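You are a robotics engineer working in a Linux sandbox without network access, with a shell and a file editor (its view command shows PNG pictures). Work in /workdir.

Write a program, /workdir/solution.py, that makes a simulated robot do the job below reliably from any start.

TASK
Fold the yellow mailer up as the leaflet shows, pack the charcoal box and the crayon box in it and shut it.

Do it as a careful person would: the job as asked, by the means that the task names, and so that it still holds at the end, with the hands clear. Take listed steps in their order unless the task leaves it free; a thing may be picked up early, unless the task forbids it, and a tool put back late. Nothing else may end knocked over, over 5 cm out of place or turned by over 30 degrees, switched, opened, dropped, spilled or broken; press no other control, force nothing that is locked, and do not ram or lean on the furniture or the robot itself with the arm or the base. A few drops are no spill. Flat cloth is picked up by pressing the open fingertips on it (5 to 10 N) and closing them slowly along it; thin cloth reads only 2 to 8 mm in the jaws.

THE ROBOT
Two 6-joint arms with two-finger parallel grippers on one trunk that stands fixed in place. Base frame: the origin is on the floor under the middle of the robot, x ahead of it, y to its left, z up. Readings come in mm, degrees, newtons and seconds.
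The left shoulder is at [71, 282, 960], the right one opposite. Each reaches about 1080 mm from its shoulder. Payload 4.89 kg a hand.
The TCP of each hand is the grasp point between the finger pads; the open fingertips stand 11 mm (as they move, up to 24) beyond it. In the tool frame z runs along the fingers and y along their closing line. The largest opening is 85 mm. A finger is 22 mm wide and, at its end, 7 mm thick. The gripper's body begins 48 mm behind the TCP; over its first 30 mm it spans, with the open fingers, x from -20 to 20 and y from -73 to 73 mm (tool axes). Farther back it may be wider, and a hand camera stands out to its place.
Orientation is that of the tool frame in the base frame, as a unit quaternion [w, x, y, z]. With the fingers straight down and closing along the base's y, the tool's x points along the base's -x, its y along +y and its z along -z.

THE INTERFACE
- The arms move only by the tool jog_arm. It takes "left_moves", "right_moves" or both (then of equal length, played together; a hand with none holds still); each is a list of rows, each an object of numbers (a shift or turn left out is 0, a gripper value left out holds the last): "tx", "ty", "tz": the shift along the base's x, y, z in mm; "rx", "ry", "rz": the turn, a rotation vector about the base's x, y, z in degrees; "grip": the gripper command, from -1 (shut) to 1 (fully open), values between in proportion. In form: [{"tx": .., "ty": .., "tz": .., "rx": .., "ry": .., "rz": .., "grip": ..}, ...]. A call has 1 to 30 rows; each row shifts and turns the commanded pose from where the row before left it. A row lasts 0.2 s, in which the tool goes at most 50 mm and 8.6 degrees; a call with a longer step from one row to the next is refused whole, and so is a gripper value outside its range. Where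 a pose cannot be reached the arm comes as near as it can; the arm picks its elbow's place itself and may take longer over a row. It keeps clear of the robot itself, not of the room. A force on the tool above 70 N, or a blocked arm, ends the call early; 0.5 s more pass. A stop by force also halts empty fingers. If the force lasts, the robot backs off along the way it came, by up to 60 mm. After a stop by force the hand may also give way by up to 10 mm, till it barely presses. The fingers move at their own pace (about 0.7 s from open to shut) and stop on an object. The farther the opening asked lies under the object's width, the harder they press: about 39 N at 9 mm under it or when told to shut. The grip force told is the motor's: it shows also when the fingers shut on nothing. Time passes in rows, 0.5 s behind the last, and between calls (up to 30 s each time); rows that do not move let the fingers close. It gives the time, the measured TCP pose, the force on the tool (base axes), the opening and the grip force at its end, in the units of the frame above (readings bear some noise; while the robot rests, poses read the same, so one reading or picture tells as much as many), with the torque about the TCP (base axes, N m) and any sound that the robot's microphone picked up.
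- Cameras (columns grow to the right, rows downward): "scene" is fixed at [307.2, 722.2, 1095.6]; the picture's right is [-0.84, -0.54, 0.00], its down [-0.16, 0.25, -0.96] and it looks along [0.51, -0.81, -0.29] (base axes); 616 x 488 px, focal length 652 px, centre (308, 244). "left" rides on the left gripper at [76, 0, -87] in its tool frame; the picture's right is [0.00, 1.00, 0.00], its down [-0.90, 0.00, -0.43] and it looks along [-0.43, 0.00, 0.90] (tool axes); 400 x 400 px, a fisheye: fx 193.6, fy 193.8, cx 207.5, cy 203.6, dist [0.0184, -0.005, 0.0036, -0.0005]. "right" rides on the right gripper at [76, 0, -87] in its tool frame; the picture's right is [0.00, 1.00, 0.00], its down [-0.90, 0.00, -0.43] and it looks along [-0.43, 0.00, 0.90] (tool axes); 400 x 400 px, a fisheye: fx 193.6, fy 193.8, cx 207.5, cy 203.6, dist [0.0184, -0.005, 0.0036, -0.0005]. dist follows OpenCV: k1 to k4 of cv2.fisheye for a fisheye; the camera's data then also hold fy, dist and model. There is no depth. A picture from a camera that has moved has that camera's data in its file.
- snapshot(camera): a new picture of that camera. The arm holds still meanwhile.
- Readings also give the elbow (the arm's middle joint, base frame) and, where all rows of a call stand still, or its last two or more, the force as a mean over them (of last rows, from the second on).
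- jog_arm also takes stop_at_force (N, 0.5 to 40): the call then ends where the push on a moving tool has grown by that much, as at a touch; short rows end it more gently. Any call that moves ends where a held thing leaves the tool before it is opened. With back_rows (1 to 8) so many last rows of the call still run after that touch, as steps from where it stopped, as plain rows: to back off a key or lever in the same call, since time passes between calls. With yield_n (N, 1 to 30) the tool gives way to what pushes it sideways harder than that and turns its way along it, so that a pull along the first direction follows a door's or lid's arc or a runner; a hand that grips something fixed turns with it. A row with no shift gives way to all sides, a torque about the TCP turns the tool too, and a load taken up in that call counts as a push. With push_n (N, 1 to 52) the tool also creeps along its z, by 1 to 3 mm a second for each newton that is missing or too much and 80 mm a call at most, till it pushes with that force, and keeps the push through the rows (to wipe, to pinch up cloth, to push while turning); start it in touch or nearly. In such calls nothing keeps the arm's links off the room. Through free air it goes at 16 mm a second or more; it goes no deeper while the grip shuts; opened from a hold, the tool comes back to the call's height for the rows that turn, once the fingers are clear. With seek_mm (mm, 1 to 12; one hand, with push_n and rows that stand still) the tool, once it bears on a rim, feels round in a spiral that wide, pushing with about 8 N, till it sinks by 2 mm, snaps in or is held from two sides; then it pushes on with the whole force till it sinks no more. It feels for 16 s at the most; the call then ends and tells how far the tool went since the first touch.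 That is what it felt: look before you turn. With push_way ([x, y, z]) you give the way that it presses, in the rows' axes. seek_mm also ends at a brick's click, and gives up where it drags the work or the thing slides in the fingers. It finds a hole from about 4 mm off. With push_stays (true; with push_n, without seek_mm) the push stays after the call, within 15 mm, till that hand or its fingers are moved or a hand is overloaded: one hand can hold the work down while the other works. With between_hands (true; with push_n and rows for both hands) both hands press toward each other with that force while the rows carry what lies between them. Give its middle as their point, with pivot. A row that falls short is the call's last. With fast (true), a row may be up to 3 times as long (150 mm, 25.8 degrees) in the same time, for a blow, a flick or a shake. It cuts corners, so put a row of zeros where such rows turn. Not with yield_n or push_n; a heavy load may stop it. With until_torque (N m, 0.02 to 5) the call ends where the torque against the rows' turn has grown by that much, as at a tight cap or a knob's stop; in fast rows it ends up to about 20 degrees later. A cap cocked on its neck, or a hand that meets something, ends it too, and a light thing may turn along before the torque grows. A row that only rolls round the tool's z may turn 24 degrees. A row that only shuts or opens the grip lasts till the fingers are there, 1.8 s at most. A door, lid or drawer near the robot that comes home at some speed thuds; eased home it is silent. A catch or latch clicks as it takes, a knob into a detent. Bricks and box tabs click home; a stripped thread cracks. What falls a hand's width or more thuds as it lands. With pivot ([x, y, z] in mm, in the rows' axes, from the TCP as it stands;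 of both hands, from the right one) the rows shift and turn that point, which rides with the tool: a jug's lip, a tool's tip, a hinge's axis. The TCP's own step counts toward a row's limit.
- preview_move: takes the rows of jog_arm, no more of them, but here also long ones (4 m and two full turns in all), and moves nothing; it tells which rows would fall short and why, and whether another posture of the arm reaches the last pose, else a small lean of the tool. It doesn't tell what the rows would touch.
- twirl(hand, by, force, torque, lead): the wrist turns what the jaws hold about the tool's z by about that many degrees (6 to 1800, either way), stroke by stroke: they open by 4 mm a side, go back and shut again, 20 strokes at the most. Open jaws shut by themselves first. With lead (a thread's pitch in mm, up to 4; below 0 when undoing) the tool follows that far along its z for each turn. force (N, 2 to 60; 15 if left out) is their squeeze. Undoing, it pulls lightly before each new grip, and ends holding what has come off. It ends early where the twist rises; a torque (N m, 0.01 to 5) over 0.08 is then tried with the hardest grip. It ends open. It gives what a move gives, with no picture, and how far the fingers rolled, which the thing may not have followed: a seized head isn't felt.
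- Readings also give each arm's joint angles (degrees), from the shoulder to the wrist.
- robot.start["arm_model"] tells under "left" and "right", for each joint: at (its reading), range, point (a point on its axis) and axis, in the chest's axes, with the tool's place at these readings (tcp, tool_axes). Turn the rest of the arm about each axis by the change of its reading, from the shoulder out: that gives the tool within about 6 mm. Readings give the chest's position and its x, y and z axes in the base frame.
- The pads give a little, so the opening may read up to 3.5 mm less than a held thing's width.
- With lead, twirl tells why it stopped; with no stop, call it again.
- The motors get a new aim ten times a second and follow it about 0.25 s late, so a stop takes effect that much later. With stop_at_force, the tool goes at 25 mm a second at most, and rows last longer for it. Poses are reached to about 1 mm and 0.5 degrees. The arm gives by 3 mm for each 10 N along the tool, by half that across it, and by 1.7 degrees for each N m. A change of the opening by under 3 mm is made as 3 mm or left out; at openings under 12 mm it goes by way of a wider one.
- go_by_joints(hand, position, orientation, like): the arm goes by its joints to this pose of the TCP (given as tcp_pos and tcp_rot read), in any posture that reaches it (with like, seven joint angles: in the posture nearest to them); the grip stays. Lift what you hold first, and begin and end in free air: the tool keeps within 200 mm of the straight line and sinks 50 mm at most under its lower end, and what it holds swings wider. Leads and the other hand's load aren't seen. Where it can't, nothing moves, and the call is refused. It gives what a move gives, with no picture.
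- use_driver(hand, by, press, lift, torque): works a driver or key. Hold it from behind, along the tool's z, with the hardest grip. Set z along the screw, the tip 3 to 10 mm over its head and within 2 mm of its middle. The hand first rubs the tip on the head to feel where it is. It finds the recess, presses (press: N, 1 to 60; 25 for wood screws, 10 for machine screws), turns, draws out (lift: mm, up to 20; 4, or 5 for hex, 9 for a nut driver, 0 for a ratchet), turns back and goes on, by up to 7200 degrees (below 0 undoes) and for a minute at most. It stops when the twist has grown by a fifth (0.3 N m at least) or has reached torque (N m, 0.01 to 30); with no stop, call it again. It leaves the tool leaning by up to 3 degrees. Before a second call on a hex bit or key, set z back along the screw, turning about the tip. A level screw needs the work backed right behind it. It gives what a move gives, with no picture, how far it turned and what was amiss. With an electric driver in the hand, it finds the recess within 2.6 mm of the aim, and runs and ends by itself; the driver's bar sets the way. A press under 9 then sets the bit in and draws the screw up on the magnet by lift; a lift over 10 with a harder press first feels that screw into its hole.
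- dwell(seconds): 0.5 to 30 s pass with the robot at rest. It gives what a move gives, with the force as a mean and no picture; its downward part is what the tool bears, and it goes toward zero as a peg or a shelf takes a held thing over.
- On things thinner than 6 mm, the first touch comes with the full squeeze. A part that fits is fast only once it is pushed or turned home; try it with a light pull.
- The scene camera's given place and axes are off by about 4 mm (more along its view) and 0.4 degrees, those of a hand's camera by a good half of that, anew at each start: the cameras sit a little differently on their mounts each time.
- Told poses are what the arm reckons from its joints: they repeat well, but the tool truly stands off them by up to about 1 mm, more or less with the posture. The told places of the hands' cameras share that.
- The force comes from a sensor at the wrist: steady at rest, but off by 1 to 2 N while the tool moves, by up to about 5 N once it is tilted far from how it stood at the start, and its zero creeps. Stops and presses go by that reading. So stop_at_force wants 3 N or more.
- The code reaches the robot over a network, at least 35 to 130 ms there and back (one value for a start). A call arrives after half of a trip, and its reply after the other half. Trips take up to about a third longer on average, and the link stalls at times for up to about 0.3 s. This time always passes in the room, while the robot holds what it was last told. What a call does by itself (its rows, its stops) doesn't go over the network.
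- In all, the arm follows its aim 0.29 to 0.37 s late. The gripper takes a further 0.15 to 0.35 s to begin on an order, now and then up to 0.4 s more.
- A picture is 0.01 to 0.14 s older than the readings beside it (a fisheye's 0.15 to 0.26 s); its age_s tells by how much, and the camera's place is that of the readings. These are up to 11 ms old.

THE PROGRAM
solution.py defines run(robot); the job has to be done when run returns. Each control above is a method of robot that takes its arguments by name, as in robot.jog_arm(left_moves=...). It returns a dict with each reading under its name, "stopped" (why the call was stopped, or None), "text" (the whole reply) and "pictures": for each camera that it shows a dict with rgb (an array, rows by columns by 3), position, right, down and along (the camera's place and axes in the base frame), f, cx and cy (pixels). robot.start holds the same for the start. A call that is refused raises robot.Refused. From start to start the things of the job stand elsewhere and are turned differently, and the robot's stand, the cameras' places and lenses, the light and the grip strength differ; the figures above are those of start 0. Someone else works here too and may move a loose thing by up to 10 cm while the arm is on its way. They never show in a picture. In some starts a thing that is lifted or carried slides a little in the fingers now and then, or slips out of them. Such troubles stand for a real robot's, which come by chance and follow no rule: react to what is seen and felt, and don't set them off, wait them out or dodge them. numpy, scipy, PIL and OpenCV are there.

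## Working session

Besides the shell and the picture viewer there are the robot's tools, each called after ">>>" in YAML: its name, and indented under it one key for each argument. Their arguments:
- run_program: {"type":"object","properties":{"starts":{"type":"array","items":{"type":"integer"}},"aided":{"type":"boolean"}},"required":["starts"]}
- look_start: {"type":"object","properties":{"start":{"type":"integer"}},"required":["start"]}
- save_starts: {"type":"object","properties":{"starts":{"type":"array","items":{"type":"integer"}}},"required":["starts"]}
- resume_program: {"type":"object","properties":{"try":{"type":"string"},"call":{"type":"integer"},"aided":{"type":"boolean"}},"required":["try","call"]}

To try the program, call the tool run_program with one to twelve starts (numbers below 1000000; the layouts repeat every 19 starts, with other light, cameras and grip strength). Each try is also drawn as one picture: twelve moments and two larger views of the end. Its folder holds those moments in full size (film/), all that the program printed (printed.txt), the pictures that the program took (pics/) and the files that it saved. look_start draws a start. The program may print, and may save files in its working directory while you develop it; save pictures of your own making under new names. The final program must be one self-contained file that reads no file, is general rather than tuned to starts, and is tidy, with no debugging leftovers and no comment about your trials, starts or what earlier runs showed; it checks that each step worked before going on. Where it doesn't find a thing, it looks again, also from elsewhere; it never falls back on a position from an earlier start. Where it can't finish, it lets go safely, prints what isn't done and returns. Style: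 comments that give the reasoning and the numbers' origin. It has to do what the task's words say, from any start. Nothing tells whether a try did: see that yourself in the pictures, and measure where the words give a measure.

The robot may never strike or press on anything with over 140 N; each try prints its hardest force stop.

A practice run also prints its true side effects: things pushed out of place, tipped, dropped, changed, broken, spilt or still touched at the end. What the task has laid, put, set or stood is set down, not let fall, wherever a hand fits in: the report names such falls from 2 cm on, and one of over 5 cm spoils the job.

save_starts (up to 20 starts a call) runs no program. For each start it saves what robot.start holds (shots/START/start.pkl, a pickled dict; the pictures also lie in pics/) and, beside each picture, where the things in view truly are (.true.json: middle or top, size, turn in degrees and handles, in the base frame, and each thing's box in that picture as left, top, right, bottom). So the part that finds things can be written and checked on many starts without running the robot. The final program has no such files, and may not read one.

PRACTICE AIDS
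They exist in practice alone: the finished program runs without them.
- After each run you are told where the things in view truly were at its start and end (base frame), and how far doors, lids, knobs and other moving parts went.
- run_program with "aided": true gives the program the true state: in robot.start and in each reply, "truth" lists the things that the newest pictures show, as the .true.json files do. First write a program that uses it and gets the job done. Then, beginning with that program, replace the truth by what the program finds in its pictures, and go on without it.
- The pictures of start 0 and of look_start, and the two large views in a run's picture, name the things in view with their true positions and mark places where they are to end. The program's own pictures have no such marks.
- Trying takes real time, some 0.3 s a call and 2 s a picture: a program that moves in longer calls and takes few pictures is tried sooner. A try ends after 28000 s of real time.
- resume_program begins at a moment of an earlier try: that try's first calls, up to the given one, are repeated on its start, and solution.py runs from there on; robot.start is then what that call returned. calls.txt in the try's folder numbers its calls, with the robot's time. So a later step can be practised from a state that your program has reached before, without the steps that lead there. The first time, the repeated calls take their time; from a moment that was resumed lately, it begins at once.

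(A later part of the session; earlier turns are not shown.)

```bash
cd /workdir && cat src/b_see.py
```

```text
# ---------------------------------------------------------------- shapes

def ring(corners, step=7):
    """A flat polygon as points about a step apart, counter-clockwise."""
    c = np.array(corners, float)
    if cv2.contourArea(c.astype(np.float32), True) < 0:
        c = c[::-1]
    points = np.concatenate([np.linspace(a, b, int(np.linalg.norm(b - a) / step) + 1, endpoint=False)
                             for a, b in zip(c, np.roll(c, -1, 0))])
    return np.c_[points, np.zeros(len(points))]


def mirrored(half, axis):
    """A whole outline from its half on the positive side of u (axis 0) or v (axis 1)."""
    return half + [(-u, v) if axis == 0 else (u, -v) for u, v in half[::-1]]


def blank():
    """The panels of the flat blank, measured from pictures: name -> (the panel it hangs on,
    a point of the crease, the way from the crease over the panel, outline). Parents come first."""
    panels = {
        'base': (None, (0, 0), (1, 0), mirrored([(90.8, -54), (90.8, 54)], 0)),
        'front wall': ('base', (0, -54), (0, -1),
                       mirrored([(87.5, -54), (87.5, -114.6), (10, -114.6), (7, -107.5), (1, -104.6)], 0)),
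        'back wall': ('base', (0, 54), (0, 1), mirrored([(87.5, 54), (87.5, 114), (79.8, 115)], 0)),
        'lid': ('back wall', (0, 115), (0, 1), mirrored([(79.8, 115), (79.8, 219.7)], 0)),
        'tuck flap': ('lid', (0, 219.7), (0, 1), mirrored([(74.6, 219.7), (74.6, 257), (69.5, 269.7), (57, 275)], 0)),
    }
    for s, side in HAND.items():
        def add(name, parent, crease, outline):
            panels[f'{side} {name}'] = (parent, (s * crease, 0), (s, 0), [(s * u, v) for u, v in outline])
        for e, end in END.items():
            add(f'{end} ear', f'{end} wall', 87.5,
                [(u, e * v) for u, v in ((87.5, 57), (137.7, 57), (137.7, 96.3), (112.5, 111.3), (87.5, 112))])
        add('outer wall', 'base', 90.8, mirrored([(90.8, 55.3), (151.8, 55.3)], 1))
        add('wall top', f'{side} outer wall', 151.8, mirrored([(151.8, 53), (158.5, 51.5)], 1))
        add('inner wall', f'{side} wall top', 158.5,
            mirrored([(158.5, 51.5), (218.5, 48.3), (218.5, 38), (221, 36), (221, 19), (218.5, 17)], 1))
        add('lid wing', 'lid', 79.8,
            [(79.8, 117.5), (101.5, 124.8), (116.8, 141), (131.1, 160.5), (131.1, 195), (79.8, 213.3)])
    return {name: (parent, np.array([*point, 0.0]), np.cross([*way, 0], Z), ring(outline))
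            for name, (parent, point, way, outline) in panels.items()}


PANELS = blank()
CARD = 3.0                         # thickness; the creases lie in its middle


def frame_of(state):
    return Frame(state['x'], state['y'], state['yaw'])


def mailer_faces(state, eye):
    """Of each panel the outline of the face that is turned to the eye.
    state holds x, y, yaw and the angle of each crease."""
    F = frame_of(state)
    placed, faces = {None: (F.R, F.at(0, 0, CARD / 2))}, {}
    for name, (parent, point, axis, outline) in PANELS.items():
        R, p = placed[parent]
        if state.get(name):
            fold = rot(axis, state[name])
            R, p = R @ fold, p + R @ (point - fold @ point)
        placed[name] = R, p
        facing = np.sign((eye - p) @ R[:, 2])
        faces[name] = outline @ R.T + p + facing * CARD / 2 * R[:, 2]
    return faces


BOXES = {'crayon box': (85, 48, 17), 'charcoal box': (125, 40, 17)}


def box_shape(name):
    """A function like mailer_faces for a box: its top and four sides. state holds x, y, yaw and h."""
    a, b, c = np.array(BOXES[name]) / (2, 2, 1)
    rings = [ring(mirrored([(a, -b), (a, b)], 0)) + [0, 0, c]]
    for s in (-1, 1):
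        rings.append(ring(mirrored([(a, 0), (a, c)], 0))[:, [0, 2, 1]] + [0, s * b, 0])
        rings.append(ring(mirrored([(b, 0), (b, c)], 0))[:, [2, 0, 1]] + [s * a, 0, 0])

    def faces(state, eye):
        F = frame_of(state)
        return {i: points @ F.R.T + F.at(0, 0, state['h']) for i, points in enumerate(rings)}
    return faces


SHAPES = {'mailer': mailer_faces, **{name: box_shape(name) for name in BOXES}}


# ---------------------------------------------------------------- seeing

def sample(image, pixels):
    pixels = pixels.astype(np.float32)
    return cv2.remap(image, pixels[..., 0], pixels[..., 1], cv2.INTER_LINEAR)


def hand_parts(width):
    """Blocks (x, y, z ranges in tool axes) that hold what a hand's own camera sees of it, and the rest."""
    w, tip = width / 2, tip_reach(width)
    fingers = [part for s in (-1, 1) for part in (
        ((-13, 13), (s * (w - 2), s * (w + 16)), (tip - 42, tip + 2)),
        ((-21, 21), (s * w / 3, s * (45 + w * .7)), (-70, tip - 36)))]
    return fingers + [((-30, 30), (-40, 40), (-75, -46))], [
        ((-55, 42), (-66, 66), (-125, -45)), ((40, 102), (-25, 25), (-125, -75)), ((-62, 62), (-62, 62), (-260, -125))]


class View:
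    """A picture of a hand's fisheye camera, sorted into what looks like each thing."""

    def __init__(self, shot, hand, poses):
        self.shot, self.hand = shot, hand
        self.eye = np.array(shot['position'], float)
        self.axes = np.array([shot['right'], shot['down'], shot['along']], float)
        self.size = shot['rgb'].shape[:2]
        self.centre = np.array([shot['cx'], shot['cy']]) - .5      # told from the first pixel's corner
        self.free = self.not_hidden(poses)

        # Ratios of the colours don't change with shade. Wood and greys have the same yellowness,
        # the card about 0.7 more and the crayon box's red 0.6 less, under any colour cast.
        r, g, b = np.log(cv2.GaussianBlur(shot['rgb'].astype(np.float32), (0, 0), .6) + 8).transpose(2, 0, 1)
        lit = self.free & (g > np.log(45))
        yellow, warm = 2 * g - r - b, r - b
        plain = np.percentile(yellow[lit], 20)
        yellow -= np.median(yellow[lit & (yellow < plain + .2)])
        # The print of both boxes is black and white, which lacks the wood's warmth. That warmth is
        # taken from round about, since glare pales the wood in places.
        bare = lit & (abs(yellow) < .2)
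        usual = np.percentile(warm[bare], 75)
        bare = (bare & (warm > usual / 2)).astype(np.float32)
        wood = (cv2.blur(warm * bare, (81, 81)) + .02 * usual) / (cv2.blur(bare, (81, 81)) + .02)
        grey = np.clip((1 - warm / np.maximum(wood, .2)) / .8, 0, 1)
        red = np.clip(-yellow / .55, 0, 1)
        self.wood = ((abs(yellow) < .2) & (grey < .5)).astype(np.float32)
        self.red = red
        self.looks = {'mailer': np.clip(yellow / .66, 0, 1), 'charcoal box': grey,
                      'crayon box': np.maximum(grey, red)}

    def not_hidden(self, poses):
        """The pixels inside the lens's circle that no hand covers."""
        free = np.zeros(self.size, np.uint8)
        cv2.circle(free, (round(self.shot['cx']), round(self.shot['cy'])), round(1.08 * self.shot['f']), 1, -1)
        for hand, (p, R, width) in poses.items():
            fingers, body = hand_parts(width)
            for part in fingers + (body if hand != self.hand else []):
                points = np.stack(np.meshgrid(*(np.linspace(*span, 3) for span in part)), -1).reshape(-1, 3) @ R.T + p
                ahead = (points - self.eye) @ self.axes[2] > 0
                if ahead.any():
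                    cv2.fillConvexPoly(free, cv2.convexHull(self.project(points[ahead]).astype(np.int32)), 0)
        return free > 0

    def project(self, points, state={}):
        """Pixels of points. state may hold how far this camera truly sits off its told place."""
        mount = np.array([state.get((self.hand, i), 0.0) for i in range(6)])
        q = ((points - self.eye) @ self.axes.T - mount[:3]) @ turned(mount[3:])
        off = np.hypot(q[..., 0], q[..., 1]) + 1e-9
        t = np.arctan2(off, q[..., 2])
        t = t * (1 + sum(k * t ** (2 * i + 2) for i, k in enumerate(self.shot['dist'])))
        return q[..., :2] * (t / off)[..., None] * (self.shot['f'], self.shot['fy']) + self.centre

    def outlines(self, thing, state):
        faces = SHAPES[thing](state, self.eye)
        pixels = self.project(np.concatenate(list(faces.values())), state)
        return dict(zip(faces, np.split(pixels, np.cumsum([len(f) for f in faces.values()])[:-1])))

    def covered(self, outlines):
        mask = np.zeros(self.size, np.uint8)
        for points in outlines.values():
            cv2.fillPoly(mask, [np.round(points * 16).astype(np.int32)], 1, shift=4)
        return mask

    def overlap(self, thing, state):
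        """Pixels of the shape that look like the thing, less those that don't."""
        return (2 * self.looks[thing][(self.covered(self.outlines(thing, state)) > 0) & self.free] - 1).sum()

    def edges(self, thing, state, reach):
        """Where the shape's silhouette should be seen: the points' numbers, their outward normals, and
        how many pixels farther out the picture's edge lies (NaN where there is none within reach)."""
        outlines = self.outlines(thing, state)
        normals = []
        for points in outlines.values():
            along = (np.roll(points, -1, 0) - np.roll(points, 1, 0))
            side = np.sign(cv2.contourArea(points.astype(np.float32), True))
            normals.append(side * along[:, ::-1] * (1, -1) / (np.linalg.norm(along, axis=1, keepdims=True) + 1e-9))
        points, normals = np.concatenate(list(outlines.values())), np.concatenate(normals)
        mask, steps = self.covered(outlines).astype(np.float32), np.arange(-reach, reach + .1, .5)

        def across(image, offsets):
            return sample(image, points[:, None] + normals[:, None] * np.array(offsets)[:, None])
        seen = np.flatnonzero((across(mask, (2, 3.5)).max(1) < .2) & (across(mask, (-1.5, -3)).min(1) > .8)
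                              & (across(self.free.astype(np.float32), (-3, 0, 3)).min(1) > .99))
        profile = across(self.looks[thing], steps)[seen] - .5
        inner, outer = profile[:, :-1], profile[:, 1:]
        where = np.where((inner > 0) & (outer <= 0), steps[:-1] + .5 * inner / np.maximum(inner - outer, 1e-6), np.inf)
        gap = np.take_along_axis(where, abs(where).argmin(1)[:, None], 1)[:, 0]
        return seen, normals[seen], np.where(np.isfinite(gap), gap, np.nan)


def climb(views, thing, state, keys, steps):
    """Change the keys of state by ever smaller steps (mm or degrees) while the overlap grows."""
    def score(trial):
        return sum(view.overlap(thing, trial) for view in views)
    best = score(state)
    for step in steps:
        for _ in range(8):
            trials = [{**state, key: state[key] + change} for key in keys for change in (-step, step)]
            scores = [score(trial) for trial in trials]
            if max(scores) <= best:
                break
            best, state = max(scores), trials[int(np.argmax(scores))]
    return state


def fit(views, thing, state, spread):
    """Lay the shape's silhouette on the pictures' edges. spread tells for each free key how far it may
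    be off. Gives the new state, the error left in each key, and the share of the silhouette that fits."""
    keys, state = list(spread), dict(state)
    first = np.array([state.get(key, 0.0) for key in keys], float)
    values, prior = first.copy(), np.diag([spread[key] ** -2.0 for key in keys])
    for reach in (9, 7, 5, 4, 3, 3):
        state.update(zip(keys, values))
        normal, pull, gaps = prior.copy(), prior @ (first - values), []
        for view in views:
            seen, normals, gap = view.edges(thing, state, reach)

            def pixels(trial):
                return np.concatenate(list(view.outlines(thing, trial).values()))[seen]
            here = pixels(state)
            slope = np.stack([((pixels({**state, key: state[key] + .1}) - here) * normals).sum(1) / .1 for key in keys], 1)
            # Far edges are likelier something else's. Neighbouring points err alike, so each counts half.
            weight = np.nan_to_num(.5 / (1 + (gap / (reach / 3)) ** 2))
            normal += slope.T @ (slope * weight[:, None])
            pull += slope.T @ (weight * np.nan_to_num(gap))
            gaps.append(gap)
        values += np.linalg.solve(normal, pull)
    state.update(zip(keys, values))
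    gaps = np.concatenate(gaps)
    share = np.mean(abs(gaps) < 1.5) if len(gaps) >= 20 else 0.0
    return state, dict(zip(keys, np.sqrt(np.diag(np.linalg.inv(normal))))), share


def search(views, thing, state):
    """Slide a flat thing's outline, turned every way, over a plan of the table. The best place is
    filled with its looks and has wood all round. Gives state at that place."""
    cell, half = 4, 72
    xs, ys = np.arange(400, 1100, cell), np.arange(-700, 700, cell)
    top = CARD if thing == 'mailer' else BOXES[thing][2]
    plan = np.stack([*np.meshgrid(xs, ys), np.full((len(ys), len(xs)), TABLE + top)], -1)
    inside, around, count = np.zeros((3, len(ys), len(xs)), np.float32)
    for view in views:
        pixels = view.project(plan, state)
        free = sample(view.free.astype(np.float32), pixels) * (700 / np.linalg.norm(plan - view.eye, axis=2)) ** 4
        looks = view.looks[thing]
        if thing in BOXES:         # both have grey print, so the red tells them apart
            looks = looks + view.red * (1 if thing == 'crayon box' else -1)
        inside += free * sample(2 * looks - 1, pixels)
        around += free * sample(2 * view.wood - 1, pixels)
        count += free
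    inside, around = inside / (count + .1), around / (count + .1)
    best = -np.inf
    for yaw in range(0, 360 if thing == 'mailer' else 180, 6):
        shape = np.zeros((2 * half + 1,) * 2, np.uint8)
        for points in SHAPES[thing]({'x': 0, 'y': 0, 'h': 0, 'yaw': yaw}, Z * 9999).values():
            cv2.fillPoly(shape, [np.round(points[:, :2] / cell + half).astype(np.int32)], 1)
        rim = cv2.dilate(shape, np.ones((13, 13), np.uint8)) - cv2.dilate(shape, np.ones((5, 5), np.uint8))
        score = sum(cv2.filter2D(image, -1, part / np.float32(part.sum()), borderType=cv2.BORDER_CONSTANT)
                    for image, part in ((inside, shape), (around, rim)))
        row, column = np.unravel_index(score.argmax(), score.shape)
        if score.max() > best:
            best, state = score.max(), {**state, 'x': xs[column], 'y': ys[row], 'yaw': yaw}
    return state


def locate(views, thing, state):
    """A flat thing's place on the table, and the share of its silhouette that fits there."""
    state, _, share = fit(views, thing, search(views, thing, state), {'x': 10, 'y': 10, 'yaw': 6})
    return state, share
```

```bash
cd /workdir && sed -n 1,330p src/d_job.py
```

```text
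# ---------------------------------------------------------------- the job

BENCH = (645, 0, -90)              # where the blank is folded: square before the robot, the lid away from it
BOX_HAND = {'crayon box': RIGHT, 'charcoal box': LEFT}


def pad_pose(point, out, camera, lean, width=85):
    """The edge of the outer pad's tip on a point, the hand leaning outward and closing along out."""
    R = tool_axes(-out * sin(lean) - Z * cos(lean), camera)
    return place(point, R, width, (0, np.sign(R[:, 1] @ out) * width / 2, 0))


def against(point, normal, R, gap=0):
    """The shut fingertips (22 by 13 mm) laid against the card whose middle passes through a point."""
    return place(point + normal * (CARD / 2 + gap + 11 * abs(normal @ R[:, 0]) + 6.5 * abs(normal @ R[:, 1])), R, 0)


def backed(pose, by, up=0):
    """A pose drawn back along the fingers, and raised."""
    return pose[0] - pose[1][:, 2] * by + Z * up, pose[1], pose[2]


def about(pose, point, axis, degrees):
    R = rot(axis, degrees)
    return point + R @ (pose[0] - point), R @ pose[1], pose[2]


class Job:
    def __init__(self, robot):
        self.arms = Arms(robot)
        self.state = {}            # the mailer's place, its creases' angles and the cameras' true mounts
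        self.boxes = {}            # name -> where it was last seen

    @property
    def M(self):
        return frame_of(self.state)

    def mounts(self):
        return {key: value for key, value in self.state.items() if isinstance(key, tuple)}

    # -------- looking

    def survey(self, x=700, y=230):
        """Both cameras high over the table, tipped forward so that the fingers hide little of it."""
        for s in HAND:
            self.arms.travel(s, (np.array([x, -s * y, TABLE + 280]), rot(Y, -10) @ DOWN, 85), rest=2)
        return [self.arms.view(s) for s in HAND]

    def find(self, thing, state, views=None):
        """Search the whole table for the flat blank or a box, from up to three places."""
        for x, y in ((700, 230), (620, 380), (780, 150)):
            found, share = locate(views or self.survey(x, y), thing, {**state, **self.mounts()})
            if share > .55:
                return found
            views = None
        raise Failed(f'the {thing} is not to be seen')

    def perch(self, s):
        """Where a hand waits and looks from: beside the mailer, clear of the upright lid and the other hand."""
        return place(self.M.at(s * 175, -15, 135), self.M.tool((-s * .4, .1, -.9), (0, -1, 0)), 85)

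    def look(self, *hands, moved={}):
        """Measure the mailer anew. moved tells which creases were just worked, and the angles expected."""
        views = []
        for s in hands:            # from the side for the front and back, from the front for the sides
            for pose in (place(self.M.at(s * 235, -5, 125), self.M.tool((-s * .4, .08, -.9), (-s, -.15, 0)), 85), self.perch(s)):
                self.arms.travel(s, pose, rest=2)
                views.append(self.arms.view(s))
        state = climb(views, 'mailer', {**self.state, **moved}, list(moved), (24, 8) if moved else ())
        spread = {'x': 4, 'y': 4, 'yaw': 2, **{name: 4 for name in PANELS if name in state}, **dict.fromkeys(moved, 12)}
        self.state, _, share = fit(views, 'mailer', state, spread)
        return share

    def calibrate(self):
        """The cameras sit about 2 mm and 0.2 degrees off their told places. The flat blank, seen from
        several sides and heights, shows by how much."""
        M, views = self.M, []
        for s in HAND:
            for u, v, h, fingers, camera in ((30, 60, 130, (-s * .15, 0, -1), (s, -.2, 0)),
                                             (20, 90, 50, (0, 0, -1), (0, -1, 0)),
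                                             (90, 60, 130, (0, 0, -1), (-s, -.3, 0))):
                self.arms.travel(s, place(M.at(s * u, v, h), M.tool(fingers, camera), 85), rest=2)
                views.append(self.arms.view(s))
            self.arms.travel(s, self.perch(s), rest=2)
            views.append(self.arms.view(s))
        spread = {(s, i): 2.5 if i < 3 else .3 for s in HAND for i in range(6)}
        self.state, _, share = fit(views, 'mailer', self.state, {'x': 10, 'y': 10, 'yaw': 3, **spread})
        return share

    # -------- the boxes

    def pick(self, name, along=0):
        """Take a box across its width and lift it just off the table."""
        arms, s, width = self.arms, BOX_HAND[name], BOXES[name][1]
        for _ in range(6):
            box = self.boxes[name]
            R = rot(Z, wrap(box['yaw'], 180)) @ DOWN

            def over(h, opening):
                return place(np.array([box['x'], box['y'], TABLE + h]) + R[:, 0] * along, R, opening)
            arms.travel(s, over(130, 85), over(50, 85), rest=2)
            # It may have been moved meanwhile, so it is measured again from just above.
            seen, share = locate([arms.view(s)], name, {**box, **self.mounts()})
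            if share < .55:
                arms.shift(s, Z * 150)
                self.boxes[name] = self.find(name, box)
                continue
            moved = np.hypot(seen['x'] - box['x'], seen['y'] - box['y']) + abs(wrap(seen['yaw'] - box['yaw'], 180))
            turn = wrap(seen['yaw'] - box['yaw'], 180)
            box = self.boxes[name] = seen
            if moved > 20:
                continue
            R = rot(Z, turn) @ R
            arms.move(s, over(26, width + 26), speed=15)
            if arms.move(s, over(5, width + 26), speed=5, touch=8):
                continue
            # 4 mm under its width the carton is held with about 10 N, which does it no harm.
            arms.move(s, over(5, width + 6), over(5, width - 4), rest=4)
            try:
                arms.carrying = s
                arms.move(s, over(14, width - 4), speed=5, rest=2)
                self.check_held(s)
                return
            except Slipped:
                arms.carrying = None
                arms.move(s, (*arms.aim[s][:2], width + 26), rest=2)
        raise Failed(f'the {name} could not be picked up')

    def check_held(self, s):
        if self.arms.reading[HAND[s] + '_finger_force'] < 2:
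            raise Slipped('the fingers are empty')

    def carry(self, name, along, path_to):
        """Pick a box up and bring it somewhere; if it slips out on the way, fetch it again."""
        arms, s = self.arms, BOX_HAND[name]
        for _ in range(4):
            self.pick(name, along)
            try:
                return path_to()
            except Slipped:
                arms.carrying = None
                x, y, _ = arms.pose(s)[0]
                self.boxes[name].update(x=x, y=y)
                arms.grip(s, BOXES[name][1] + 10)
                arms.shift(s, Z * 100)
        raise Failed(f'the {name} keeps slipping out of the fingers')

    def set_down(self, s, drop, spread):
        """Lower what is carried till it bears on something, and open the fingers by spread."""
        arms = self.arms
        self.check_held(s)
        touched = arms.shift(s, -Z * drop, speed=2.5, touch=4)
        arms.carrying = None
        arms.grip(s, arms.aim[s][2] + spread, rest=4)
        return touched

    def park(self, name):
        """Put a box aside, outside the circle that the blank sweeps (235 mm) and the hands' room round it."""
        arms, s, width = self.arms, BOX_HAND[name], BOXES[name][1]
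        y = -s * max(380, -s * self.M.at(0, 45, 0)[1] + 305)

        def bring():
            arms.travel(s, place(np.array([690, y, TABLE + 14]), DOWN, width - 4), speed=25, rest=1)
            self.set_down(s, 14, 26)
        self.carry(name, 0, bring)
        self.boxes[name].update(x=690, y=y, yaw=0)
        arms.shift(s, Z * 150)

    def clear_table(self):
        views = self.survey()
        self.state = self.find('mailer', {}, views)
        for name in BOXES:
            self.boxes[name] = self.find(name, {'h': 0}, views)
        for name in BOXES:
            self.park(name)

    # -------- bringing the blank before the robot

    def drag(self, goal):
        """Slide the flat blank toward a goal under the shut fingertips of both hands."""
        arms, start = self.arms, self.M
        turn = wrap(goal.yaw - start.yaw)

        def on_the_way(f):
            middle = start.at(0, 45, 0) * (1 - f) + goal.at(0, 45, 0) * f
            return Frame(*(middle - rot(Z, start.yaw + turn * f) @ (0, 45, 0))[:2], start.yaw + turn * f)
        # Two spots well inside the card, within reach, and side by side far enough for both hands.
        card = np.zeros((600, 600), np.uint8)
        for _, _, _, outline in PANELS.values():
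            cv2.fillPoly(card, [np.round(outline[:, :2] + 300).astype(np.int32)], 1)
        inside = cv2.distanceTransform(cv2.dilate(card, np.ones((3, 3), np.uint8)), cv2.DIST_L2, 5)[::10, ::10] >= 25
        spots = np.array([(u * 10 - 300, v * 10 - 300, CARD) for v, u in np.argwhere(inside)])
        track = np.stack([F.origin + spots @ F.R.T for F in map(on_the_way, (0, .5, 1))])
        reachable = (track[..., 0].min(0) > 600) & (track[..., 0].max(0) < 830)
        spots, x, y = spots[reachable], track[:, reachable, 0], track[:, reachable, 1]
        score = (np.minimum((y[:, :, None] - y[:, None]).min(0), 260) - .15 * abs(x[1, :, None] - x[1])
                 - .1 * abs(y[1, :, None] + y[1] - 2 * on_the_way(.5).at(0, 45, 0)[1]))
        spot = dict(zip((LEFT, RIGHT), spots[list(np.unravel_index(score.argmax(), score.shape))]))

        def both(*stations):
            return {s: [place(on_the_way(f).at(*spot[s]) + Z * up, rot(Z, turn * (f - .5)) @ DOWN, 0)
                        for f, up in stations] for s in HAND}
        arms.go(both((0, 90), (0, 6)))
        arms.go(both((0, -5)), speed=5, rest=2)        # about 10 N a hand
        arms.go(both(*((f, -5) for f in np.linspace(.1, 1, 10))), speed=12, rest=1)
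        arms.go(both((1, 5), (1, 90)))

    def square_up(self):
        bench = Frame(*BENCH)
        for _ in range(9):
            self.state = self.find('mailer', self.state)
            turn = wrap(bench.yaw - self.M.yaw)
            if abs(turn) < 3 and np.linalg.norm(bench.origin - self.M.origin) < 10:
                if self.calibrate() > .7:
                    return
            elif abs(turn) < 60:
                self.drag(bench)
            else:
                # In strokes of under 60 degrees, with the far edge kept short of the leaflet.
                F = Frame(0, 0, self.M.yaw + turn / (abs(turn) // 60 + 1))
                far = max((outline @ F.R[0]).max() for _, _, _, outline in PANELS.values())
                self.drag(Frame(905 - far, -F.at(0, 45, 0)[1], F.yaw))
        raise Failed('the blank could not be turned square')

    # -------- holding

    def hold(self, s, point, R, width, spot, force, *approach):
        self.arms.travel(s, *approach, place(point + Z * 4, R, width, spot))
        self.arms.bear_down(s, force)

    def hold_inside(self, s):
        """Press the base down from within the walls, leaning away from the other hand."""
        M = self.M
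        R = M.tool((-s * sin(15), sin(4), -1), (s, 0, 0))
        self.hold(s, M.at(s * 28, -2, CARD), R, 0, (10, 0, 0), 25,
                  place(M.at(s * 130, -35, 170), R, 0), place(M.at(s * 50, -10, 110), R, 0), place(M.at(s * 40, -2, 70), R, 0))

    def leave(self, s):
        """Take a holding hand straight up out of the walls and back to its perch."""
        arms = self.arms
        arms.let_up(s)
        pose = arms.aim[s]
        out = backed(pose, 40, 50)
        arms.move(s, out, (out[0] + self.M.way(s * 90, -15, 30), *out[1:]))
        arms.travel(s, self.perch(s))

    # -------- folding

    def lift_edge(self, s, crease, out, length, camera, push, upto):
        """Raise a flap that lies flat. No finger gets under it, but a pad pressed on its cut edge takes it
        along by friction, on an arc round the crease. The hand ends low beside the sprung-back flap."""
        arms = self.arms

        def pad(r, h, lean=6):
            return pad_pose(crease + out * r + Z * h, out, camera, lean)
        arms.travel(s, pad(length + 6, 110), pad(length + 6, 8), rest=2)
        zero = arms.force(s)
        arms.move(s, pad(length + 6, -2), speed=4, rest=3)
        floor = -2 + np.clip((arms.force(s) - zero)[2] / arms.STIFFNESS - .3, 0, 3)
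        r = length - 3.2
        arms.move(s, pad(length + 6, floor), pad(r, floor), speed=4, rest=3)
        for _ in range(4):
            lack = push - (arms.force(s) - zero) @ out
            if abs(lack) < 1.2:
                break
            r -= np.clip(lack / arms.STIFFNESS, -3, 3)
            arms.move(s, pad(r, floor), rest=3)
        arms.move(s, *(pad(r * cos(a), floor + 1 + r * sin(a)) for a in range(3, upto + 1, 3)), speed=5)
        arms.move(s, pad(r * cos(upto) + 13, r * sin(upto) + 8), pad(length + 13, r * sin(upto) - 3, 22), pad(length + 12, 6, 45))

    def raise_lid(self):
        """The back wall has no free edge, so it is first raised by the right wing of the lid beyond it."""
        arms, M = self.arms, self.M
        crease = M.at(79.8, 176, 0)

        def under_wing(r, a, width, lean=40):
            point = crease + M.way(r * cos(a) + 1.5 * sin(a), 0, 1.5 + r * sin(a) - 1.5 * cos(a))
            return pad_pose(point, M.U, -M.V, lean, width)

        def on_wing(width):        # skewed in the wing's plane, which keeps the wrist from its dead point
            pose = under_wing(18, 50, 0)
            return about(under_wing(18, 50, width), pose[0] + pose[1][:, 2] * 24, M.way(-sin(50), 0, cos(50)), 15)
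        R = M.tool((sin(35), 0, -cos(35)), (1, 0, 0))
        self.hold(LEFT, M.at(-10, 176, CARD), R, 0, (-10, 0, 0), 30, place(M.at(-10, 176, 130), R, 0))
        for _ in range(3):
            self.lift_edge(RIGHT, crease, M.U, 51.3, -M.V, 8, 45)
            arms.move(RIGHT, under_wing(40, 9, 85, 45), under_wing(38, 20, 70), under_wing(34, 35, 55), under_wing(28, 50, 40),
                      on_wing(40), on_wing(20), on_wing(3), on_wing(0), speed=8, rest=4)
            if arms.width(RIGHT) > 1.5:
                break
            arms.move(RIGHT, backed(on_wing(40), 80))
        else:
            raise Failed("the lid's wing could not be lifted")
        # The holder goes over to the base, leaning far enough for the lid to swing past upright.
        arms.let_up(LEFT)
        arms.move(LEFT, backed(arms.aim[LEFT], 40, 40))
        R = M.tool((0, sin(48), -cos(48)), (0, -1, 0))
        self.hold(LEFT, M.at(0, -40, CARD), R, 85, (10, 0, 0), 32, place(M.at(0, -40, 100), R, 85))
        raised = [about(on_wing(0), M.at(0, 54, 1.5), M.U, a) for a in range(4, 89, 4)]
        arms.move(RIGHT, *raised, speed=10)
        # Bent forward, the wing would catch the side wall later; bent back to -25 degrees it rests flat.
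        hinge, axis = M.at(79.8, 54, 1.5), M.way(0, -cos(88), -sin(88))
        arms.move(RIGHT, *(about(raised[-1], hinge, axis, -a) for a in range(5, 71, 5)), speed=10, rest=5)
        flat = about(raised[-1], hinge, axis, -50)
        arms.move(RIGHT, flat, turn=5)
        arms.grip(RIGHT, 30)
        arms.move(RIGHT, backed(arms.aim[RIGHT], 70))

    def back_wall(self):
        arms, M = self.arms, self.M
        self.raise_lid()
        R = M.tool((-.78, -.45, -.43), (0, -.8, .6))

        def behind(a, u=55):
            return place(M.at(u, 54 + 50 * cos(a) + 12 * sin(a), 1.5 + 50 * sin(a) - 12 * cos(a)), R, 0)
        arms.travel(RIGHT, place(M.at(200, 130, 90), R, 0), place(M.at(170, 130, 19), R, 0), place(M.at(55, 130, 19), R, 0))
        arms.move(RIGHT, *map(behind, (35, 45, 60, 75, 90, 100, 110, 120, 130, 138, 146, 153)), speed=9)
        arms.wait(8)
        arms.move(RIGHT, *map(behind, (140, 120, 100, 80, 60)), behind(50, 170), speed=15)
        arms.shift(RIGHT, M.way(60, 0, 100))
        arms.let_up(LEFT)
        arms.move(LEFT, backed(arms.aim[LEFT], 40, 60))
        arms.travel(LEFT, self.perch(LEFT))
        self.look(RIGHT, moved={'back wall': 85, 'lid': 0, 'right lid wing': 0})

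    def front_wall(self):
        arms, M = self.arms, self.M
        R = M.tool((sin(30) * cos(14), sin(14), -cos(30) * cos(14)), (0, -1, 0))
```

```bash
cd /workdir && sed -n 330,600p src/d_job.py
```

```text
        R = M.tool((sin(30) * cos(14), sin(14), -cos(30) * cos(14)), (0, -1, 0))
        self.hold(LEFT, M.at(-25, 25, CARD), R, 0, (0, -6 * np.sign(R[2, 1]), 0), 30, place(M.at(-40, -10, 110), R, 0),
                  place(M.at(-25, 20, 40), R, 0))
        crease = M.at(40, -54, 0)

        def under(a, r=47):        # the jaws narrow as they come over the base, to stay off the back wall
            point = crease + M.way(0, -r * cos(a) - 1.5 * sin(a), 1.5 + r * sin(a) - 1.5 * cos(a))
            return pad_pose(point, -M.V, M.U, 45, np.interp(a, (90, 120), (85, 40)))
        self.lift_edge(RIGHT, crease, -M.V, 60.6, M.U, 10, 39)
        arms.move(RIGHT, under(7, 52), *map(under, range(20, 151, 10)), speed=8)
        arms.wait(8)
        arms.move(RIGHT, *map(under, range(140, 39, -20)), speed=12)
        arms.move(RIGHT, backed(arms.aim[RIGHT], 40, 80))
        self.look(RIGHT, moved={'front wall': 85})

    def sweep(self, s, finger, top, back):
        """Push a flap round its upright crease to top degrees with the shut fingertips, and let it spring back."""
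        arms = self.arms
        start = finger(-10, 40, 6)
        arms.travel(s, backed(start, back), backed(start, 40), start)
        arms.move(s, *map(finger, (*range(0, int(top) - 5, 15), top)), speed=9)
        arms.wait(4)
        arms.move(s, *map(finger, (top - 15, 120, 100, 80, 65)), backed(finger(65), back), speed=20)

    def sweeper(self, s, a, twist):
        """Axes for sweep: the hand leans outward by 45 degrees and swings a little with the flap."""
        psi = np.interp(a, (0, 90, 150), twist)
        return self.M.tool((-s * cos(psi), sin(psi), -1), (0, -1, 0))

    def ear(self, s, e):
        M, wall = self.M, self.state[f'{END[e]} wall']
        up, inward = M.way(0, e * cos(wall), sin(wall)), M.way(0, -e * sin(wall), cos(wall))

        def finger(a, r=34, gap=0):
            point = M.at(s * 87.5, e * 54, 1.5) + up * 11 + (s * M.U * cos(a) + inward * sin(a)) * r
            R = self.sweeper(s, a, (-5, 0, 18) if e == BACK else (5, 0, -5))
            pose = against(point, s * M.U * sin(a) - inward * cos(a), R, gap)
            return pose[0] + Z * (TABLE + 13 - pose[0][2] - pose[1][2, 2] * tip_reach(0)), R, 0
        self.sweep(s, finger, 153, 130)

    def ears(self, s):
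        for e in END:
            self.ear(s, e)
        self.look(s, moved={f'{HAND[s]} {end} ear': 88 for end in END.values()})

    def nudge(self, s, e, to=91):
        """Push the front or back wall upright again; folding its ears has pulled it outward."""
        M = self.M
        R = M.tool((-s * .78, -.45, -.43), (0, -.8, .6)) if e == BACK else M.tool((-s * .5, .45, -.74), (0, -1, 0))

        def finger(a):
            return against(M.at(s * 62, e * (54 + 48 * cos(a)), 1.5 + 48 * sin(a)), M.way(0, e * sin(a), -cos(a)), R)
        way_in = backed(finger(55), 110, 70), backed(finger(55), 90), finger(55)
        self.arms.travel(s, *way_in)
        self.arms.move(s, finger(75), finger(to), speed=6, rest=15)
        self.arms.move(s, finger(75), *way_in[::-1], speed=25)

    def side_point(self, outer, bend, r, off=1.5):
        """(u, h) of a point on a side flap's underside, r along the inner wall, with the outer wall raised
        by outer degrees and the two creases of the wall's top bent by bend degrees together."""
        return ((90.8, 1.5) + 61 * ray(outer) + 6.7 * ray(outer + bend / 2) + r * ray(outer + bend)
                + off * ray(outer + bend - 90))

    def raise_side(self, s):
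        """Lift a side flap off the table and curl it, so that it stays high enough for the shut fingers."""
        arms, M = self.arms, self.M
        out = s * M.U

        def under(u, h, width=85):
            return pad_pose(M.at(s * u, 0, h), out, -M.V, 45, width)
        self.lift_edge(s, M.at(s * 158.5, 0, 0), out, 60, -M.V, 9, 42)
        curl = [under(*self.side_point(*bent, 38)) for bent in ((15, 25), (30, 35), (45, 50), (55, 65))]
        arms.move(s, under(205, 5), *curl, speed=8, rest=3)
        arms.move(s, *(under(*self.side_point(*bent, 38)) for bent in ((40, 45), (20, 25))), under(230, 25), under(240, 70), speed=15)

    def roll_side(self, s):
        arms, M = self.arms, self.M

        def inner_pad(point, lean, width):
            R = M.tool((-s * sin(lean), sin(5), -cos(lean)), (0, -1, 0))
            return place(M.at(s * point[0], 0, point[1]), R, width, (0, -np.sign(R[:, 1] @ M.U) * s * width / 2, 0))
        arms.travel(s, inner_pad((245, 90), 45, 0), inner_pad((235, 25), 45, 0))
        arms.move(s, *(inner_pad(self.side_point(*k), 45, 0) for k in ((30, 30, 30, 8), (50, 40, 30, 7), (70, 50, 30, 5))), speed=8)
        path = []
        for outer, bend, r, lean in ((76, 60, 36, 45), (84, 80, 40, 38), (87, 100, 40, 30), (88, 120, 42, 22),
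                                     (89, 135, 46, 14), (89, 150, 51, 6), (89, 156, 52, 0)):
            point, normal = self.side_point(outer, bend, r), ray(outer - 90)
            width = (1.5 - (point - (90.8, 1.5)) @ normal) / (ray(-lean) @ normal) if bend > 60 else 20
            path.append(inner_pad(point, lean, width))
        arms.move(s, *path, speed=6, turn=4, rest=2)
        R = path[-1][1]
        arms.clicked = False
        for width, h in ((25, 16), (21, 17.5), (17, 19), (13, 20.5), (10, 22), (7, 23), (4, 20), (4, 17), (4, 14)):
            arms.move(s, place(M.at(s * (92.3 - max(width, 9.6) / 2), 0, h), R, width), rest=3)
            if arms.clicked:
                break
        arms.move(s, place(M.at(s * 87.5, 0, 22), R, 5), place(M.at(s * 87.5, 0, 24), R, 30), rest=4)
        arms.move(s, place(M.at(s * 87.5, 0, 80), R, 30))
        if not arms.clicked:
            self.seat(s)
        arms.shift(s, M.way(s * 40, -10, 40))

    def seat(self, s):
        """Press a rolled wall's top till its tabs click into the base."""
        arms, M = self.arms, self.M
        R = M.tool((0, sin(5), -1), (0, -1, 0))
        arms.move(s, *(place(M.at(s * 86.5, 0, h), R, 0) for h in (84, 70)), rest=3)
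        zero = arms.force(s)[2]
        for h in range(64, 45, -3):
            arms.move(s, place(M.at(s * 86.5, 0, h), R, 0), rest=2)
            if arms.clicked or arms.force(s)[2] - zero > 38:
                break
        arms.move(s, place(M.at(s * 86.5, 0, 80), R, 0), speed=8)

    def side(self, s):
        side = HAND[s]
        for e, end in END.items():
            if self.state[f'{end} wall'] < 87:
                self.nudge(s, e)
                self.state[f'{end} wall'] = 87
        self.raise_side(s)
        self.look(s, moved={f'{side} outer wall': 28, f'{side} wall top': 10, f'{side} inner wall': 25})
        self.roll_side(s)
        self.look(s, moved={f'{side} outer wall': 89.6, f'{side} wall top': 80.5, f'{side} inner wall': 99})

    # -------- packing

    def pack(self, name):
        arms, s, width = self.arms, BOX_HAND[name], BOXES[name][1]
        M = self.M
        if name == 'crayon box':
            R, along, v, floor = M.tool(-Z, (0, -1, 0)), 10, -6, CARD
        else:
            R, along, v, floor = M.tool(-Z, (s, 0, 0)), 0, -13, CARD + 17

        def hand(u, v, h, opening=width - 4):
            return place(M.at(s * u, v, h), R, opening)

        def bring():
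            arms.travel(s, hand(230, -35, 14), hand(185, -35, 78), hand(0, -35, 78), hand(0, v, 78), speed=25)
            arms.move(s, hand(0, v, floor + 14), speed=10, rest=1)
            self.set_down(s, 14, 11)
        self.carry(name, along, bring)
        arms.move(s, hand(0, v, 70, width + 7), hand(0, -35, 85, width + 7), speed=12, rest=2)
        arms.view(s)
        arms.move(s, hand(200, -35, 130, width + 7))
        self.look(LEFT, RIGHT)

    # -------- the lid

    def lid_crease(self):
        """(v, h) of the lid's crease."""
        return (54, 1.5) + 61 * ray(self.state['back wall'])

    def pinch_lid(self, s):
        """Hold the upright lid from above, across the tuck flap's crease."""
        M = self.M
        R = M.tool(-Z, (s, 0, 0))
        self.arms.travel(s, place(M.at(s * 190, -15, 245), R, 70), place(M.at(s * 20, 55, 245), R, 70), place(M.at(s * 20, 55, 150), R, 70))
        self.arms.move(s, place(M.at(s * 20, 55, 150), R, 20), place(M.at(s * 20, 55, 150), R, 0), speed=5, rest=4)

    def wing(self, s):
        M = self.M

        def finger(a, r=35, gap=0):
            return against(M.at(s * (79.8 + r * cos(a)), 55 - r * sin(a), 117), M.way(s * sin(a), cos(a), 0),
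                           self.sweeper(s, a, (-5, 0, 18)), gap)
        self.pinch_lid(-s)
        self.arms.move(s, place(M.at(s * 230, 20, 190), self.perch(s)[1], 0))
        self.sweep(s, finger, 163, 110)
        self.look(s, moved={f'{HAND[s]} lid wing': 93})

    def unpinch(self, s):
        self.arms.grip(s, 40)
        self.arms.shift(s, Z * 95)
        self.arms.shift(s, self.M.way(s * 190, -30, 0))

    def hold_rim(self, s):
        """Press a side wall's top with both fingertips, leaning outward so that the lid passes by."""
        M = self.M
        R = M.tool((-s * sin(23), 0, -cos(23)), (s, 0, 0))
        self.hold(s, M.at(s * 84.5, -4, 66), R, 64, (-11, 0, 0), 22, place(M.at(s * 170, -4, 150), R, 64), place(M.at(s * 110, -4, 90), R, 64))

    def lid_point(self, lid, r, flap=0, beyond=0, off=0):
        """(v, h) of a point r along the lid and beyond that along the tuck flap, off the outer face's middle."""
        return (53.5, 62.5) + r * ray(90 + lid) + beyond * ray(90 + lid + flap) + off * ray(lid + flap)

    def bend_flap(self):
        arms, M = self.arms, self.M
        upright = M.tool(-Z, (LEFT, 0, 0))

        def on_flap(lid, flap, r=18, width=0):
            return place(M.at(-12, *self.lid_point(lid, 104.7, flap, r)), rot(M.U, lid + flap) @ upright, width)
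        arms.grip(LEFT, 16, rest=2)
        arms.move(LEFT, on_flap(0, 0, width=16), on_flap(0, 0), speed=12, rest=4)
        arms.move(LEFT, *(on_flap(-a / 12, a) for a in range(5, 101, 5)), speed=10, turn=5, rest=4)
        arms.move(LEFT, *(on_flap((55 - a) / 5.4, a) for a in range(100, 54, -9)), speed=10, turn=5, rest=1)
        arms.grip(LEFT, 20)
        arms.move(LEFT, on_flap(0, 55, 75, 20), speed=15)

    def shut_lid(self):
        arms, M = self.arms, self.M
        upright = M.tool(-Z, (LEFT, 0, 0))

        def on_lid(lid, r, lean, width, off=1.5):
            R = rot(M.U, lean) @ upright
            return place(M.at(-12, *self.lid_point(lid, r, off=off)), R, width, (0, np.sign(R[:, 1] @ M.V) * width / 2, 0))

        def astride(lid, flap, r):
            span = self.lid_point(lid, 74.7, off=1.5) - self.lid_point(lid, 104.7, flap, r, 1.5)
            return on_lid(lid, 74.7, np.degrees(np.arctan2(span[1], span[0])), np.hypot(*span))
        arms.move(LEFT, on_lid(0, 190, 0, 85, 10), on_lid(0, 92, -10, 85, 10), speed=25)
        arms.move(LEFT, *(on_lid(lid, r, -12, 85) for lid, r in ((0, 90), (10, 88), (20, 84), (30, 80), (40, 77), (48, 75))), speed=8)
        for flap, r in ((50, 44), (65, 40), (80, 36), (95, 32), (105, 30), (118, 29)):
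            arms.move(LEFT, astride(48, flap, r), speed=6, turn=4, rest=2)
        arms.move(LEFT, *(astride(lid, 118, 29) for lid in (54, 60, 66)), speed=5, rest=2)
        width = arms.aim[LEFT][2]
        arms.move(LEFT, on_lid(66, 74.7, 15, width), on_lid(67, 74.7, 0, width), speed=6, turn=4)
        arms.move(LEFT, *(on_lid(lid, 80, -8, 30) for lid in (75, 83, 88, 92, 95)), speed=5, rest=5)
        arms.move(LEFT, on_lid(80, 80, -8, 30), speed=5)
        arms.shift(LEFT, M.way(-60, 0, 80))

    # -------- the leaflet's steps

    def first_ears(self):
        self.ears(RIGHT)
        self.leave(LEFT)
        self.look(LEFT)

    def second_ears(self):
        self.hold_inside(RIGHT)
        self.ears(LEFT)

    def first_side(self):
        self.side(LEFT)
        self.leave(RIGHT)
        self.look(RIGHT)

    def second_side(self):
        self.hold_inside(LEFT)
        self.side(RIGHT)
        self.leave(LEFT)
        self.look(LEFT, RIGHT)

    def pack_both(self):
        for name in BOXES:
            self.pack(name)

    def wings(self):
        self.wing(LEFT)
        self.unpinch(RIGHT)
        self.wing(RIGHT)

    def close(self):
        self.hold_rim(RIGHT)
        self.bend_flap()
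        self.shut_lid()
        self.leave(RIGHT)
        self.look(LEFT, RIGHT, moved={'lid': 91, 'tuck flap': 88})

    def steps(self):
        return (self.clear_table, self.square_up, self.back_wall, self.front_wall, self.first_ears, self.second_ears,
                self.first_side, self.second_side, self.pack_both, self.wings, self.close)


def run(robot):
    for step in Job(robot).steps():
        step()
```

```bash
cd /workdir && cat dev/hook.py mk.py dev/lg.sh dev/off.py; ls runs; nproc; free -g
```

```text
# ======== development hook (not part of the final program) ========
import pickle, sys, time, traceback
np.set_printoptions(precision=1, suppress=True, linewidth=200)
SHORT={'front wall':'F','back wall':'B','lid':'lid','tuck flap':'tuck'}
for sd,k in(('left','L'),('right','R')):
    for n,a in(('front ear','fe'),('back ear','be'),('outer wall','o'),('wall top','t'),('inner wall','i'),('lid wing','w')): SHORT[sd+' '+n]=k+a
class Spy:
    def __init__(s,robot,n):
        s.r=robot; s.start=robot.start; s.Refused=robot.Refused; s.n=n; s.T={}; s.said={}; s.out=open('log.txt','w'); s.job=None; s.views=[]; s.see(robot.start)
    def see(s,rep):
        for t in rep.get('truth') or []: s.T[t['name'].replace('yellow mailer ','')]=dict(t,n=s.n)
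    def where(s):
        f=sys._getframe(3); o=[]
        while f:
            if isinstance(f.f_locals.get('self'),Job) and f.f_code.co_name[0]!='<': o.append(f.f_code.co_name)
            f=f.f_back
        return o[0] if o else ''
    def call(s,name,kw):
        rep=getattr(s.r,name)(**kw); s.n+=1; s.see(rep)
        now={SHORT[k]:str(round(t['now'])) for k,t in s.T.items() if k in SHORT}
        m=s.T.get('yellow mailer')
        if m: now['@']="%d,%d,%d"%(*m['centre'][:2],m['yaw'])+(f",t{m['tilt']}" if m['tilt'] else '')
        for b in BOXES:
            if b in s.T: now[b[:2]]="%d,%d,%d,%d"%(*s.T[b]['centre'],s.T[b]['yaw'])+(f",t{s.T[b]['tilt']}" if s.T[b]['tilt'] else '')
        new=' '.join(f'{k}={v}' for k,v in sorted(now.items()) if s.said.get(k)!=v); s.said=now
        o=[str(s.n),s.where()]
        if name=='jog_arm':
            hs=[h for h in('left','right') if h+'_moves' in kw]; o.append(''.join(h[0].upper() for h in hs))
            for h in hs:
                if rep[h+'_finger_force']>2: o.append('w%.1f/%.0fN'%(rep[h+'_width'],rep[h+'_finger_force']))
        else: o.append(name[:4])
        if name!='snapshot':
            R=rot(Z,-90)
            for h in('left','right'):
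                f=R.T@np.array(rep[h+'_ft_force'])
                if abs(f).max()>2.5: o.append(h[0]+','.join(str(int(round(x))) for x in f))
        o.append(new)
        if rep.get('heard'): o.append('HEARD '+str(rep['heard']))
        if rep.get('stopped'): o.append('STOP '+rep['stopped'][:90])
        if name=='jog_arm':
            o+=['TEXT '+l[:110] for l in rep['text'].split('\n')[1:] if any(k in l for k in('short','reach','limit'))]
        s.say(*o); return rep
    def say(s,*o): s.out.write(' '.join(map(str,o))+'\n'); s.out.flush()
    def jog_arm(s,**kw): return s.call('jog_arm',kw)
    def snapshot(s,**kw): return s.call('snapshot',kw)
    def dwell(s,**kw): return s.call('dwell',kw)
SPY=None
_fit=fit
def fit(views,thing,state,spread):
    out=_fit(views,thing,state,spread); x,err,share=out; T=SPY.T; t=T.get('yellow mailer' if thing=='mailer' else thing)
    o=['   FIT',thing[:6],'%.2f'%share,'%.1f,%.1f,%.1f'%(x['x'],x['y'],x['yaw'])]
    if t: o.append('err %.1f,%.1f,%.1f'%(x['x']-t['centre'][0],x['y']-t['centre'][1],wrap(x['yaw']-t['yaw'],360 if thing=='mailer' else 180)))
    for k in spread:
        if k in SHORT and (err[k]<.75*spread[k] or spread[k]>5): o.append('%s=%.0f'%(SHORT[k],x[k])+('(%+.0f)'%(x[k]-T[k]['now']) if k in T else ''))
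    if (LEFT,0) in spread: o.append(np.array([x[s,i] for s in HAND for i in range(6)]).round(2).tolist())
    SPY.say(*o)
    for v in views:
        if not hasattr(v,'png'): v.png=cv2.imencode('.png',v.shot['rgb'])[1]
    SPY.views.append(dict(n=SPY.n,thing=thing,before=dict(state),after=dict(x),spread=spread,share=share,truth=dict(T),
        views=[dict(shot={**v.shot,'rgb':v.png},hand=v.hand,poses=v.poses) for v in views]))
    return out
_init=View.__init__
def _keep(self,shot,hand,poses): _init(self,shot,hand,poses); self.poses=poses
View.__init__=_keep
_run=run
def run(robot):
    global SPY
    saved=pickle.loads(bytes.fromhex(RESUME)) if RESUME else None
    SPY=Spy(robot,saved['n'] if saved else 0); marks={}; t0=time.time()
    steps=Job.steps
    def wrapped(job):
        skip=saved is not None
        if saved:
            job.__dict__.update(saved['job']); job.arms.__dict__.update(saved['arms'])
        for entry in steps(job):
            step=entry[-1] if isinstance(entry,tuple) else entry; name=step.__name__
            if skip and name!=saved['step']: continue
            skip=False
            marks[name]=pickle.dumps(dict(n=SPY.n,step=name,job={k:v for k,v in job.__dict__.items() if k!='arms'},arms={k:v for k,v in job.arms.__dict__.items() if k not in('robot','reading')}))
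            SPY.say('=====',name,SPY.n)
            if name==STOP_AT: return
            yield entry
    Job.steps=wrapped
    try: _run(SPY)
    except Exception: SPY.say(traceback.format_exc()); print(traceback.format_exc()[-600:])
    finally:
        Job.steps=steps; pickle.dump(marks,open('marks.pkl','wb')); pickle.dump(SPY.views,open('fits.pkl','wb'))
        print('calls',SPY.n,'real %.0fs'%(time.time()-t0),list(marks)[-1])
#!/usr/bin/env python3
"""mk.py final | dev [stop_at] | resume TRY STEP [stop_at]"""
import sys,glob,pickle
src=''.join(open(f).read() for f in sorted(glob.glob('/workdir/src/*.py')))
a=sys.argv[1:]
if a[0]!='final':
    resume=''
    if a[0]=='resume':
        d=glob.glob(f'/workdir/runs/{int(a[1]):03d}_*')[0]; m=pickle.load(open(glob.glob(d+'/**/marks.pkl',recursive=True)[0],'rb'))[a[2]]
        resume=m.hex(); print(d.split('/')[-1],'call',pickle.loads(m)['n']); a=a[2:]
    src+=open('/workdir/dev/hook.py').read()+f'RESUME={resume!r}\nSTOP_AT={(a[1] if len(a)>1 else None)!r}\n'
compile(src,'solution.py','exec'); open('/workdir/solution.py','w').write(src)
#!/bin/sh
# lg.sh RUN FROM TO : the log between two steps, without the empty lines
d=$(ls -d /workdir/runs/$(printf %03d $1)_*)
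sed -n "/===== $2/,/===== ${3:-zzz}/p" $d/log.txt | sed -E 's/ w0.0\/[0-9]+N//g' | cut -c1-200 | grep -v 'snap $' | grep -vE '^[0-9]+ [a-z_]+ [LR]+ $'
"""offline helpers: exec the source parts, load saved views"""
import sys,json,glob,pickle,time
from PIL import Image
for f in ('a_base','b_see'): exec(open(f'/workdir/src/{f}.py').read())
np.set_printoptions(precision=1,suppress=True,linewidth=200)
def poses_of(rep):
    return {h:(np.array(rep[h+'_tcp_pos'],float),Rotation.from_quat(np.roll(rep[h+'_tcp_rot'],-1)).as_matrix(),rep[h+'_width']) for h in('left','right')}
def draw(view,thing,state,scale=2,reach=3):
    im=view.shot['rgb'].copy(); im[~view.free]//=2
    im=cv2.resize(im,None,fx=scale,fy=scale,interpolation=cv2.INTER_CUBIC)
    o=view.outlines(thing,state); pts=np.concatenate(list(o.values())); seen,n,gap=view.edges(thing,state,reach)
    for i,g in zip(seen,gap):
        cv2.circle(im,tuple(np.round((pts[i]+.5)*scale-.5).astype(int).tolist()),1,(0,255,0) if abs(g)<.7 else (0,120,255) if abs(g)<1.5 else (255,0,0),-1)
    return im
def sheet(ims,cols,out='/workdir/v/m.png'):
    h=max(i.shape[0] for i in ims); w=max(i.shape[1] for i in ims); W=np.zeros((h*-(-len(ims)//cols),w*cols,3),np.uint8)
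    for k,i in enumerate(ims): W[k//cols*h:k//cols*h+i.shape[0],k%cols*w:k%cols*w+i.shape[1]]=i
    Image.fromarray(W).save(out)
def fits(run):
    d=glob.glob(f'/workdir/runs/{int(run):03d}_*')[0]; return pickle.load(open(d+'/fits.pkl','rb'))
def views_of(f): return [View({**v['shot'],'rgb':cv2.imdecode(v['shot']['rgb'],1)},v['hand'],v['poses']) for v in f['views']]
def evidence(v): return (np.stack([v.looks['crayon box'],v.wood,v.looks['mailer']],-1)*255).astype(np.uint8)
002_start7
003_start7
004_start7
005_start7
006_start7
007_start7
008_start7
009_start7
010_start7
011_start7
012_start0
013_start0
014_start0
015_start0
016_start0
017_start0
018_start0
019_start0
020_start0
021_start0
022_start0
023_start0
024_start0
025_start0
026_start0
027_start1
028_start1
029_start1
2
               total        used        free      shared  buff/cache   available
Mem:               3           0           3           0           0           3
Swap:              0           0           0
```

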